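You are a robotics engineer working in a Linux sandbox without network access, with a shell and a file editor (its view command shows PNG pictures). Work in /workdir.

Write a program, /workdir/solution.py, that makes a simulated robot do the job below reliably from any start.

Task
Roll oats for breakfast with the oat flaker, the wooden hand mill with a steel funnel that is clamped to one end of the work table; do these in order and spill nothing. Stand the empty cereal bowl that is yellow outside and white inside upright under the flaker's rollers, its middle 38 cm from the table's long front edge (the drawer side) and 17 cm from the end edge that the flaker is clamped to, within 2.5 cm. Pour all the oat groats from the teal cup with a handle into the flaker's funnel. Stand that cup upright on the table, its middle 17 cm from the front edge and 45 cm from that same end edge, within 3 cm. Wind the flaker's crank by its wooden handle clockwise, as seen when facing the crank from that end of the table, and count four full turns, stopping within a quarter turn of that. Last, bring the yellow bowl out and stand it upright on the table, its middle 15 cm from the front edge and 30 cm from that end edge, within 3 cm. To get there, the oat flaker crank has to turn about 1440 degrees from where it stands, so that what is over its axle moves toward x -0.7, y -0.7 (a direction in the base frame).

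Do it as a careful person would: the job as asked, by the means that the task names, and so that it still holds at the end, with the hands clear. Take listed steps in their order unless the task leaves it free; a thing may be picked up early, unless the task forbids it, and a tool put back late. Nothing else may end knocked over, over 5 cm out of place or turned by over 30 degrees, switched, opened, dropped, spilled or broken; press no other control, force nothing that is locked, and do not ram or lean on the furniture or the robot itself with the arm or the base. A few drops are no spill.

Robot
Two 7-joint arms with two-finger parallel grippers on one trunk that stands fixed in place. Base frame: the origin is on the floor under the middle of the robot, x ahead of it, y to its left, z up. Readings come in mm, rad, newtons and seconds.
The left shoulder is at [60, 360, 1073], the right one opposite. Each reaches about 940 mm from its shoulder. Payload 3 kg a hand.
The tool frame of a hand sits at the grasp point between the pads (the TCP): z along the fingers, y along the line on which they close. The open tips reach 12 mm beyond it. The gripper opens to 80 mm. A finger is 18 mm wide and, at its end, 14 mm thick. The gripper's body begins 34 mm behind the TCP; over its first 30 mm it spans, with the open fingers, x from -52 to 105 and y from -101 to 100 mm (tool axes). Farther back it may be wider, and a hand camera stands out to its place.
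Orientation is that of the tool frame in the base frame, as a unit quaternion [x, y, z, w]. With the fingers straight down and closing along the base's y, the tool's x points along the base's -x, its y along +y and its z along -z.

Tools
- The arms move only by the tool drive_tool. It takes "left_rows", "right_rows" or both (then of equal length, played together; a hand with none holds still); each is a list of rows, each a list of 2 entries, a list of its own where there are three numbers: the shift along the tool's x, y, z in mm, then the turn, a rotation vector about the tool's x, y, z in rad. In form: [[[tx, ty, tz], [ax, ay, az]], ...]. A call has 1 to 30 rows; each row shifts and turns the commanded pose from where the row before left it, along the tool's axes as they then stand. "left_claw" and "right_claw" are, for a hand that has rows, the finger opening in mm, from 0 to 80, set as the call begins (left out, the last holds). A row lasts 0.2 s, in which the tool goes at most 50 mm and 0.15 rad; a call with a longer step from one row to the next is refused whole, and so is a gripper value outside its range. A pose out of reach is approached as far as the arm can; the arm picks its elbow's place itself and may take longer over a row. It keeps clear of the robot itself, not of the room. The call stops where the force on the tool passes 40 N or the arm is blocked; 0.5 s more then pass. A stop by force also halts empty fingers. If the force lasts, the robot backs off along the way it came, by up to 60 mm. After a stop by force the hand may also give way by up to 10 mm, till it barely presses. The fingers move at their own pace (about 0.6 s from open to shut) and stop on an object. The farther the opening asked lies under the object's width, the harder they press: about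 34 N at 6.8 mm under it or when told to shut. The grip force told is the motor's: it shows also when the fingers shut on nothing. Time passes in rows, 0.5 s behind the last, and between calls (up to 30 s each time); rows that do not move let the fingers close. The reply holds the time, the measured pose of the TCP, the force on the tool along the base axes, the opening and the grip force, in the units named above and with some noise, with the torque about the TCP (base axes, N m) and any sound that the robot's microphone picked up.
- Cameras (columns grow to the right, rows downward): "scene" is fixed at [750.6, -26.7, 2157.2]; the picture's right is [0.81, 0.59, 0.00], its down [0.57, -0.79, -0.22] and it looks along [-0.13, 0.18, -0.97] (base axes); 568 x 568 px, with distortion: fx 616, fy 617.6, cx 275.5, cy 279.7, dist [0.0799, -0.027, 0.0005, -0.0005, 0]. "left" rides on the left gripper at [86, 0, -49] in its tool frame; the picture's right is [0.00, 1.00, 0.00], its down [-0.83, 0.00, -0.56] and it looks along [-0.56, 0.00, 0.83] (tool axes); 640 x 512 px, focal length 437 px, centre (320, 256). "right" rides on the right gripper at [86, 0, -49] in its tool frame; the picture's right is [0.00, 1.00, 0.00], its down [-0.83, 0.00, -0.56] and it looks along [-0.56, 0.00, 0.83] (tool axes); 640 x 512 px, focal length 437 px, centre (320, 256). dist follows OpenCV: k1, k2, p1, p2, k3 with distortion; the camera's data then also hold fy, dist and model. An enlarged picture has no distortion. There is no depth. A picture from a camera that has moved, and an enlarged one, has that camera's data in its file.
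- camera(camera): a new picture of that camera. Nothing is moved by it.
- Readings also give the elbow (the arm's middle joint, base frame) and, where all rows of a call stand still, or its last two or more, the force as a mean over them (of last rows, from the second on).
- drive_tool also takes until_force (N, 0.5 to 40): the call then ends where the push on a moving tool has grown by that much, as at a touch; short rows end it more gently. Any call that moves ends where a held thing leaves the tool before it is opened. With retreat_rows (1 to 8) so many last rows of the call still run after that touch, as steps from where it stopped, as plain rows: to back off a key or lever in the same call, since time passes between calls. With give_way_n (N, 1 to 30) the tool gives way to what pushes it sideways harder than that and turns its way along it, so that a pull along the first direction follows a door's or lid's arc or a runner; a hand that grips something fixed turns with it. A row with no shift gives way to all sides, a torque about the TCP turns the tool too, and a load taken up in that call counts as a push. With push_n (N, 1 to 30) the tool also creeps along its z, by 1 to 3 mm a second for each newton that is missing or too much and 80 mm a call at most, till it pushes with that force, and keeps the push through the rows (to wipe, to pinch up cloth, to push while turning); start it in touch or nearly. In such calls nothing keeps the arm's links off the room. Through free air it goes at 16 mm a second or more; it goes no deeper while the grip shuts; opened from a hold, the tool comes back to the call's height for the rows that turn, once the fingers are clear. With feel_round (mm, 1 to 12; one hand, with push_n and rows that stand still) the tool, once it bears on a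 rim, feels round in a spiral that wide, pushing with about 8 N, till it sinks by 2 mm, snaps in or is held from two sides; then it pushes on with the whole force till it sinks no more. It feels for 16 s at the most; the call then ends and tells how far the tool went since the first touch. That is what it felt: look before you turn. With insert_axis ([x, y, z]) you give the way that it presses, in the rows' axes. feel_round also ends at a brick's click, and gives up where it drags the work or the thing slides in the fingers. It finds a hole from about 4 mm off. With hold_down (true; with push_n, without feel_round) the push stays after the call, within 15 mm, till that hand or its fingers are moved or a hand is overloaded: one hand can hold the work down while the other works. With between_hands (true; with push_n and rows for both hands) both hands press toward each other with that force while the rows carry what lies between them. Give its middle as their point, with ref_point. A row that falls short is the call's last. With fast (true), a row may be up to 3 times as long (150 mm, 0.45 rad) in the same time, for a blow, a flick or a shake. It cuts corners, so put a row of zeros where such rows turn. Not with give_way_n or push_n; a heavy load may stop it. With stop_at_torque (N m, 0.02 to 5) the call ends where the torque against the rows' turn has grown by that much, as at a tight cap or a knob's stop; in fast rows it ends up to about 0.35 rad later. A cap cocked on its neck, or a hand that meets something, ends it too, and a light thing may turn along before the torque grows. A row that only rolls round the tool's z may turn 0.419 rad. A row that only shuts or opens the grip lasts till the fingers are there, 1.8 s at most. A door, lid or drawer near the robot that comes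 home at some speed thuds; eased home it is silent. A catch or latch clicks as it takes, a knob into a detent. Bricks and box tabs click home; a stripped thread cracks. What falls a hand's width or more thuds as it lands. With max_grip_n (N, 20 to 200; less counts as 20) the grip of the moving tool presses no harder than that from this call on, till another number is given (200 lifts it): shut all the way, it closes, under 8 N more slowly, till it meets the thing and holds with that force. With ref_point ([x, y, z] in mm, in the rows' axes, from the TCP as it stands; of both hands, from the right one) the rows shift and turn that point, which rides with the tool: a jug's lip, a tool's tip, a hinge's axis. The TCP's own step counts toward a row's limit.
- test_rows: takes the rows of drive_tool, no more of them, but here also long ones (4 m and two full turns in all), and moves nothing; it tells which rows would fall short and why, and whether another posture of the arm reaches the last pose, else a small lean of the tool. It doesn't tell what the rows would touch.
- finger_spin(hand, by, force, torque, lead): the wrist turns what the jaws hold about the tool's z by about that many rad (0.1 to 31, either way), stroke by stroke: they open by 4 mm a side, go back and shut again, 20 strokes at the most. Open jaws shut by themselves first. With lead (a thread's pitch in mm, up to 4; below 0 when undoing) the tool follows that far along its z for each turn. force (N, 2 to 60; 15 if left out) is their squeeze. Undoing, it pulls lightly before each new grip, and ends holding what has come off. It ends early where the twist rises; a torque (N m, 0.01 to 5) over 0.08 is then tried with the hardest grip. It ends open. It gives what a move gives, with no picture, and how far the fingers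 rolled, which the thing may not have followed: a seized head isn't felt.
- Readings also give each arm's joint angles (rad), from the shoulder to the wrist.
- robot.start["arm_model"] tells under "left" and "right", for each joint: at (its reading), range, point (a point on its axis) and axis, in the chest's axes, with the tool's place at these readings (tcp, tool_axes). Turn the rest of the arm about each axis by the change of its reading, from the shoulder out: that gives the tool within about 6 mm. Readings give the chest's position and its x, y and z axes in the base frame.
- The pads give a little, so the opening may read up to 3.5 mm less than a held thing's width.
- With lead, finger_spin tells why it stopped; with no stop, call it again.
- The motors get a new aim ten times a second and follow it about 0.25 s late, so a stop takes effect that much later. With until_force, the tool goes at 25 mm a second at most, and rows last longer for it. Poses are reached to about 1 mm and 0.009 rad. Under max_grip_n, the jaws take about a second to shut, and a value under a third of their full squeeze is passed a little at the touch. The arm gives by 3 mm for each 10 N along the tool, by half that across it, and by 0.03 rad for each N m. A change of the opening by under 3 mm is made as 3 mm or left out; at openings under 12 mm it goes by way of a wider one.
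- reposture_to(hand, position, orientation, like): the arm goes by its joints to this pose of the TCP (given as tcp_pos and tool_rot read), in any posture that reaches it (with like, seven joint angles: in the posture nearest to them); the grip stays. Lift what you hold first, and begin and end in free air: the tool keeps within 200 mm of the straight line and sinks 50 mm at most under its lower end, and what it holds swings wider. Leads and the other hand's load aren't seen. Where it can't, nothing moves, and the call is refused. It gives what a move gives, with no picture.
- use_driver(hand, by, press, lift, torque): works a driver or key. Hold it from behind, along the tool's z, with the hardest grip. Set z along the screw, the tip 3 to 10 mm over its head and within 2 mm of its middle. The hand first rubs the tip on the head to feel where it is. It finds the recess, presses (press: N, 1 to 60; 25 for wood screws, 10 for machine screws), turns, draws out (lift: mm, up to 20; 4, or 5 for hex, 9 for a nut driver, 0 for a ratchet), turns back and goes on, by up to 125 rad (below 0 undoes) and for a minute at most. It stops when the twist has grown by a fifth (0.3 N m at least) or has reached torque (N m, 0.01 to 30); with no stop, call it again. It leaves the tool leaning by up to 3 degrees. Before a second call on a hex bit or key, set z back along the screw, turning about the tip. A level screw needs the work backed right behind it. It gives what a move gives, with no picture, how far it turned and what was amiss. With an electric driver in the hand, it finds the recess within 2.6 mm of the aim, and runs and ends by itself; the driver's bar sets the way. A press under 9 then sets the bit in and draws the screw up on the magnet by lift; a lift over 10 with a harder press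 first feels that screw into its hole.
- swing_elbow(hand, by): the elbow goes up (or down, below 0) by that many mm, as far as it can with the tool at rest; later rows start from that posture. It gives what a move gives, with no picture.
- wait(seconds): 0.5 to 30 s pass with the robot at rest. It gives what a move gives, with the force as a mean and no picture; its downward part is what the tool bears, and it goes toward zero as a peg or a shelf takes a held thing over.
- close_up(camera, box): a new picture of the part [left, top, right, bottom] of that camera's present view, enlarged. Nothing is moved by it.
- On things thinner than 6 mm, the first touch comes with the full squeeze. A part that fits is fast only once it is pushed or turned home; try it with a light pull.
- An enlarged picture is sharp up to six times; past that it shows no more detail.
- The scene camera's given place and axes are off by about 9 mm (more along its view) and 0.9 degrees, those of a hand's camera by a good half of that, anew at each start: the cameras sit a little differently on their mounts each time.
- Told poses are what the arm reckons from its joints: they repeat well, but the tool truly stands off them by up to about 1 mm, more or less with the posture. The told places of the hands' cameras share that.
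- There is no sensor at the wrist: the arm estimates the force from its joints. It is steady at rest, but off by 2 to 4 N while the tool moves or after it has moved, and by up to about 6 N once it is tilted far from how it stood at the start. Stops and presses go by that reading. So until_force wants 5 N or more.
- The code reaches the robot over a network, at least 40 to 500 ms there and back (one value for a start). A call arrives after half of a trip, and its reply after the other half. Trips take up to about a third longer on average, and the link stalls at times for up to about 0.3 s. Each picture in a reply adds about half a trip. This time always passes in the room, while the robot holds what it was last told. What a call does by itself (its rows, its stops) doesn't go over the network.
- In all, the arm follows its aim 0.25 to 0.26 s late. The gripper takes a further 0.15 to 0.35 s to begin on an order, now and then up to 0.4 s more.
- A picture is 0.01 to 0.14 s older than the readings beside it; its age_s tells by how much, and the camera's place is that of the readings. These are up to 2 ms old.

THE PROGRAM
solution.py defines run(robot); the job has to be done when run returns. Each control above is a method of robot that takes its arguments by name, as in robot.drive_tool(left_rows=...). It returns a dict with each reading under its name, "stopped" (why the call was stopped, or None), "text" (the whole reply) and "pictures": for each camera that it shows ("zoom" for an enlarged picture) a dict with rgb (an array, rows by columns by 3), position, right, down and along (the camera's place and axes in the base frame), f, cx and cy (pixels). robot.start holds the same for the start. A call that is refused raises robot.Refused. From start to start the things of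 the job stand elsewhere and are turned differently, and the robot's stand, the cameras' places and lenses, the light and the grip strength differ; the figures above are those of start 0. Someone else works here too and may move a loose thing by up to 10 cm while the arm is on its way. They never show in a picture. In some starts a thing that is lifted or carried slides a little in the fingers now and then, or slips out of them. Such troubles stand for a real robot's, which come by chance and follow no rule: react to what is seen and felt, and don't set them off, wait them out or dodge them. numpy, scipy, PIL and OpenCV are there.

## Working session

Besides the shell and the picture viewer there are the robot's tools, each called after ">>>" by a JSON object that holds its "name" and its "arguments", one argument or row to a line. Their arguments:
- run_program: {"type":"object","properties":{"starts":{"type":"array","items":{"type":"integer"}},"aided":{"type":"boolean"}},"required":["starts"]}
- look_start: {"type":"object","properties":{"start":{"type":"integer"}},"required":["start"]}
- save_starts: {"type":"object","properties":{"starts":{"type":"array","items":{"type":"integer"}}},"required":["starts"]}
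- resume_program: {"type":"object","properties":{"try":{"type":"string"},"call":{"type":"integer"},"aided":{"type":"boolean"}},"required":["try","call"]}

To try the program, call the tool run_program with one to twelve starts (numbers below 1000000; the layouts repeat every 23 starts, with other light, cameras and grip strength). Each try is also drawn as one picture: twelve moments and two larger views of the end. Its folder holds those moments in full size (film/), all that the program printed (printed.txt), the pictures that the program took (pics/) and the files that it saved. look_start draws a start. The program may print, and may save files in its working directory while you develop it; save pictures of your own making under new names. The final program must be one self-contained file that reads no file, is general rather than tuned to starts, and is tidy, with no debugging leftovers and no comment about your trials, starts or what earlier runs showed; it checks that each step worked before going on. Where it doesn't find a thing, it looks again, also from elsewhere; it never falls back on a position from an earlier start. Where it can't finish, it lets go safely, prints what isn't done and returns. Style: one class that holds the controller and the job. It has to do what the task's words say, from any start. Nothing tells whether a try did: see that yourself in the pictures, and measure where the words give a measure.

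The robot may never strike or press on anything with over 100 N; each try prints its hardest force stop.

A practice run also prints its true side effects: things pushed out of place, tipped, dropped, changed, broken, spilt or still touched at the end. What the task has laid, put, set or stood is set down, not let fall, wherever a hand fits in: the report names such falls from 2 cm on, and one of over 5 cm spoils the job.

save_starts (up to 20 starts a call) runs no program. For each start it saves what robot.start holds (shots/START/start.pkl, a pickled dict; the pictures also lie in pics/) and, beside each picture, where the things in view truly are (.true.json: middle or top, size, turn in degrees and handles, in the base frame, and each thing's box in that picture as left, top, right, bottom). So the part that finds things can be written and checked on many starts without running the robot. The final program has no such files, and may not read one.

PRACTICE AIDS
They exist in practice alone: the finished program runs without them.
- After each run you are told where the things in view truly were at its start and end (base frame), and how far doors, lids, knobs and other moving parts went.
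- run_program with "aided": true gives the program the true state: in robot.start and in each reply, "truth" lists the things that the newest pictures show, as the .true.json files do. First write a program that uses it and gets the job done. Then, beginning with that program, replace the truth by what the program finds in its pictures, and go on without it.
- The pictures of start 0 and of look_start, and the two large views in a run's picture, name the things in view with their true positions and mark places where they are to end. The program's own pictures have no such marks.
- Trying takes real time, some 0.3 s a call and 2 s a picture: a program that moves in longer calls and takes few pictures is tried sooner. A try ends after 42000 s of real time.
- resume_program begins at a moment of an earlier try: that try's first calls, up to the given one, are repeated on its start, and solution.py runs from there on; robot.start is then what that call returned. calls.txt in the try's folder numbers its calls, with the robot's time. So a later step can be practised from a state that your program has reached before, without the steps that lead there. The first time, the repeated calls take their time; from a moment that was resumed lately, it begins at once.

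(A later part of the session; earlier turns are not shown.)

View /tmp/odd.png

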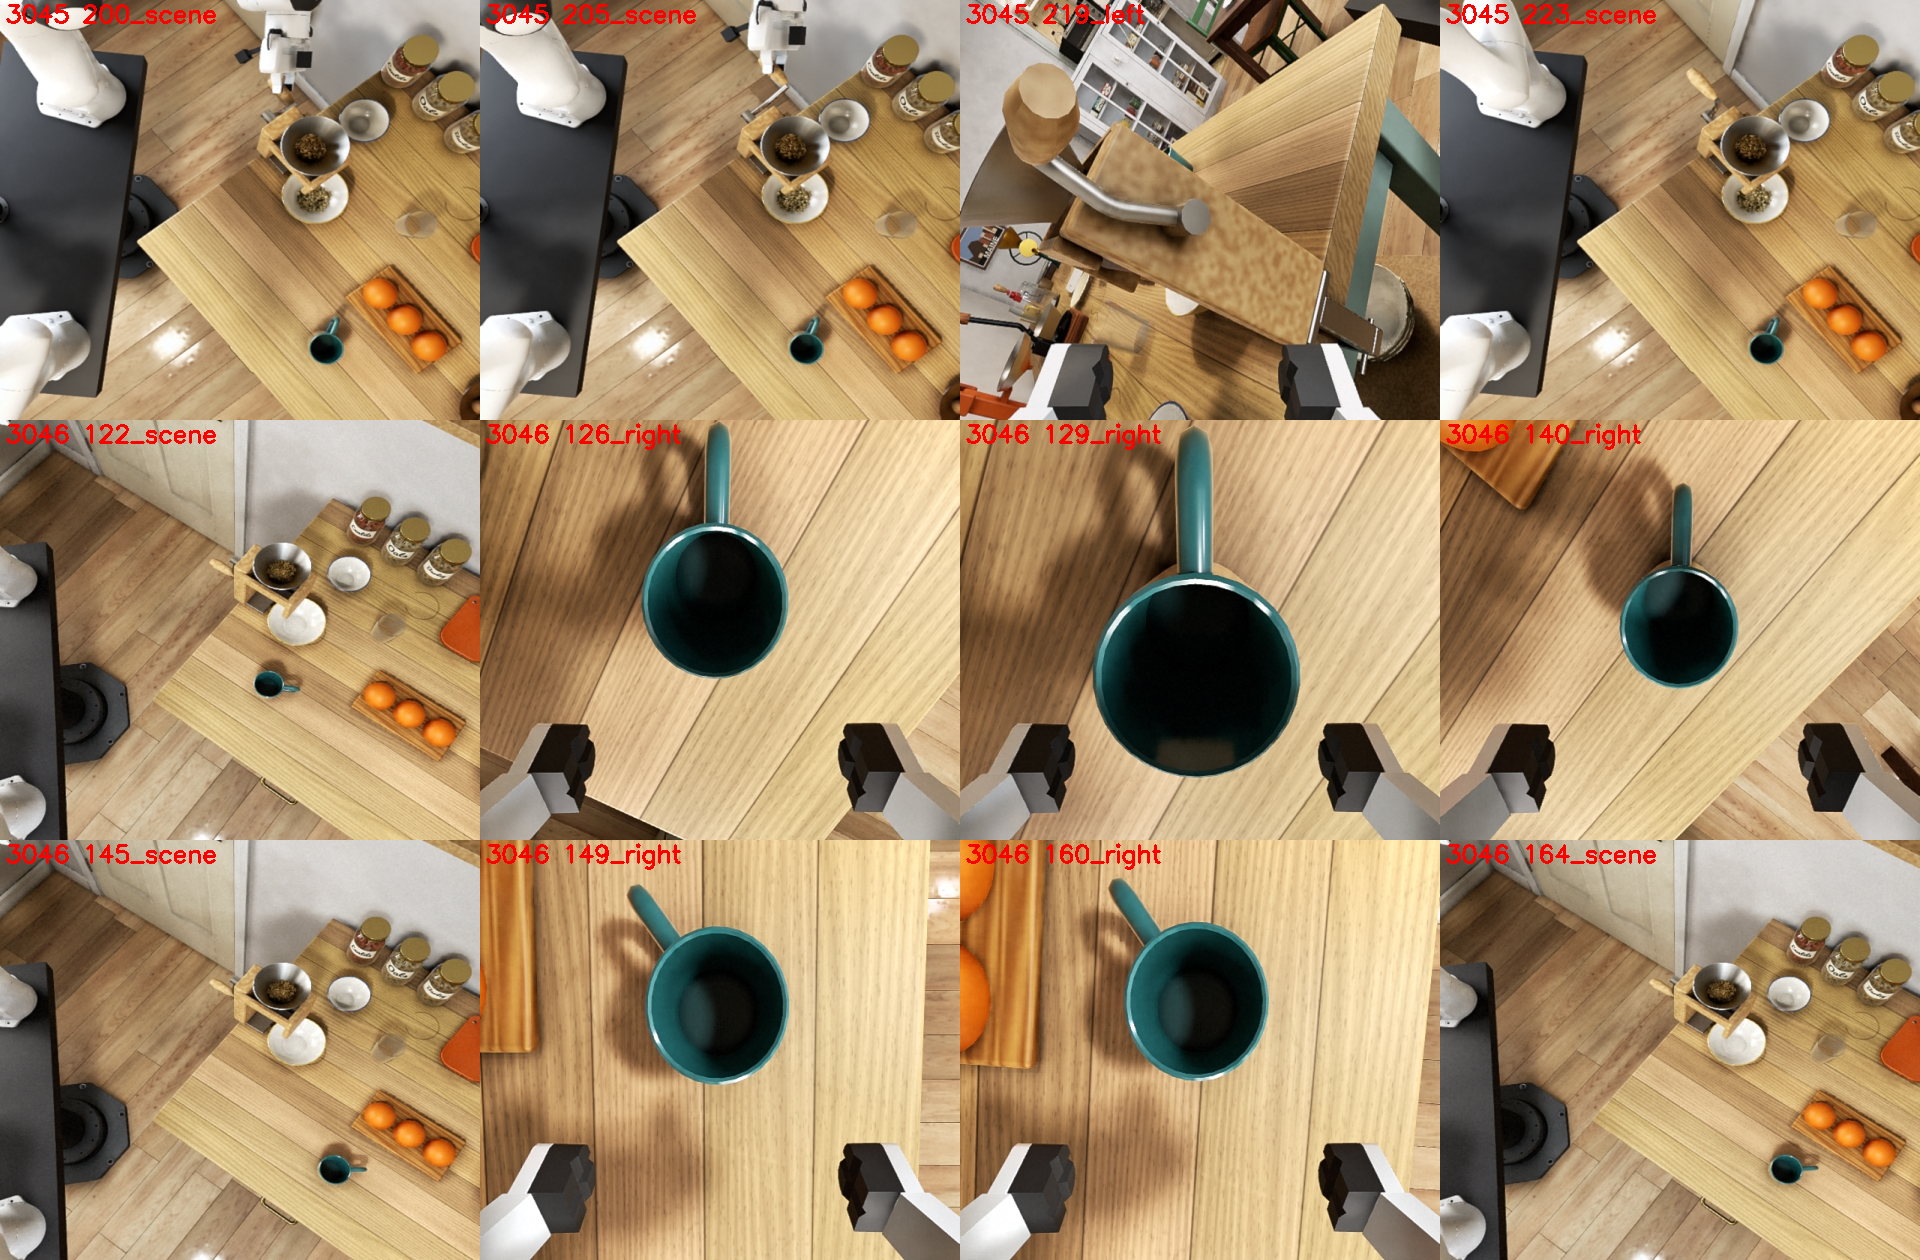

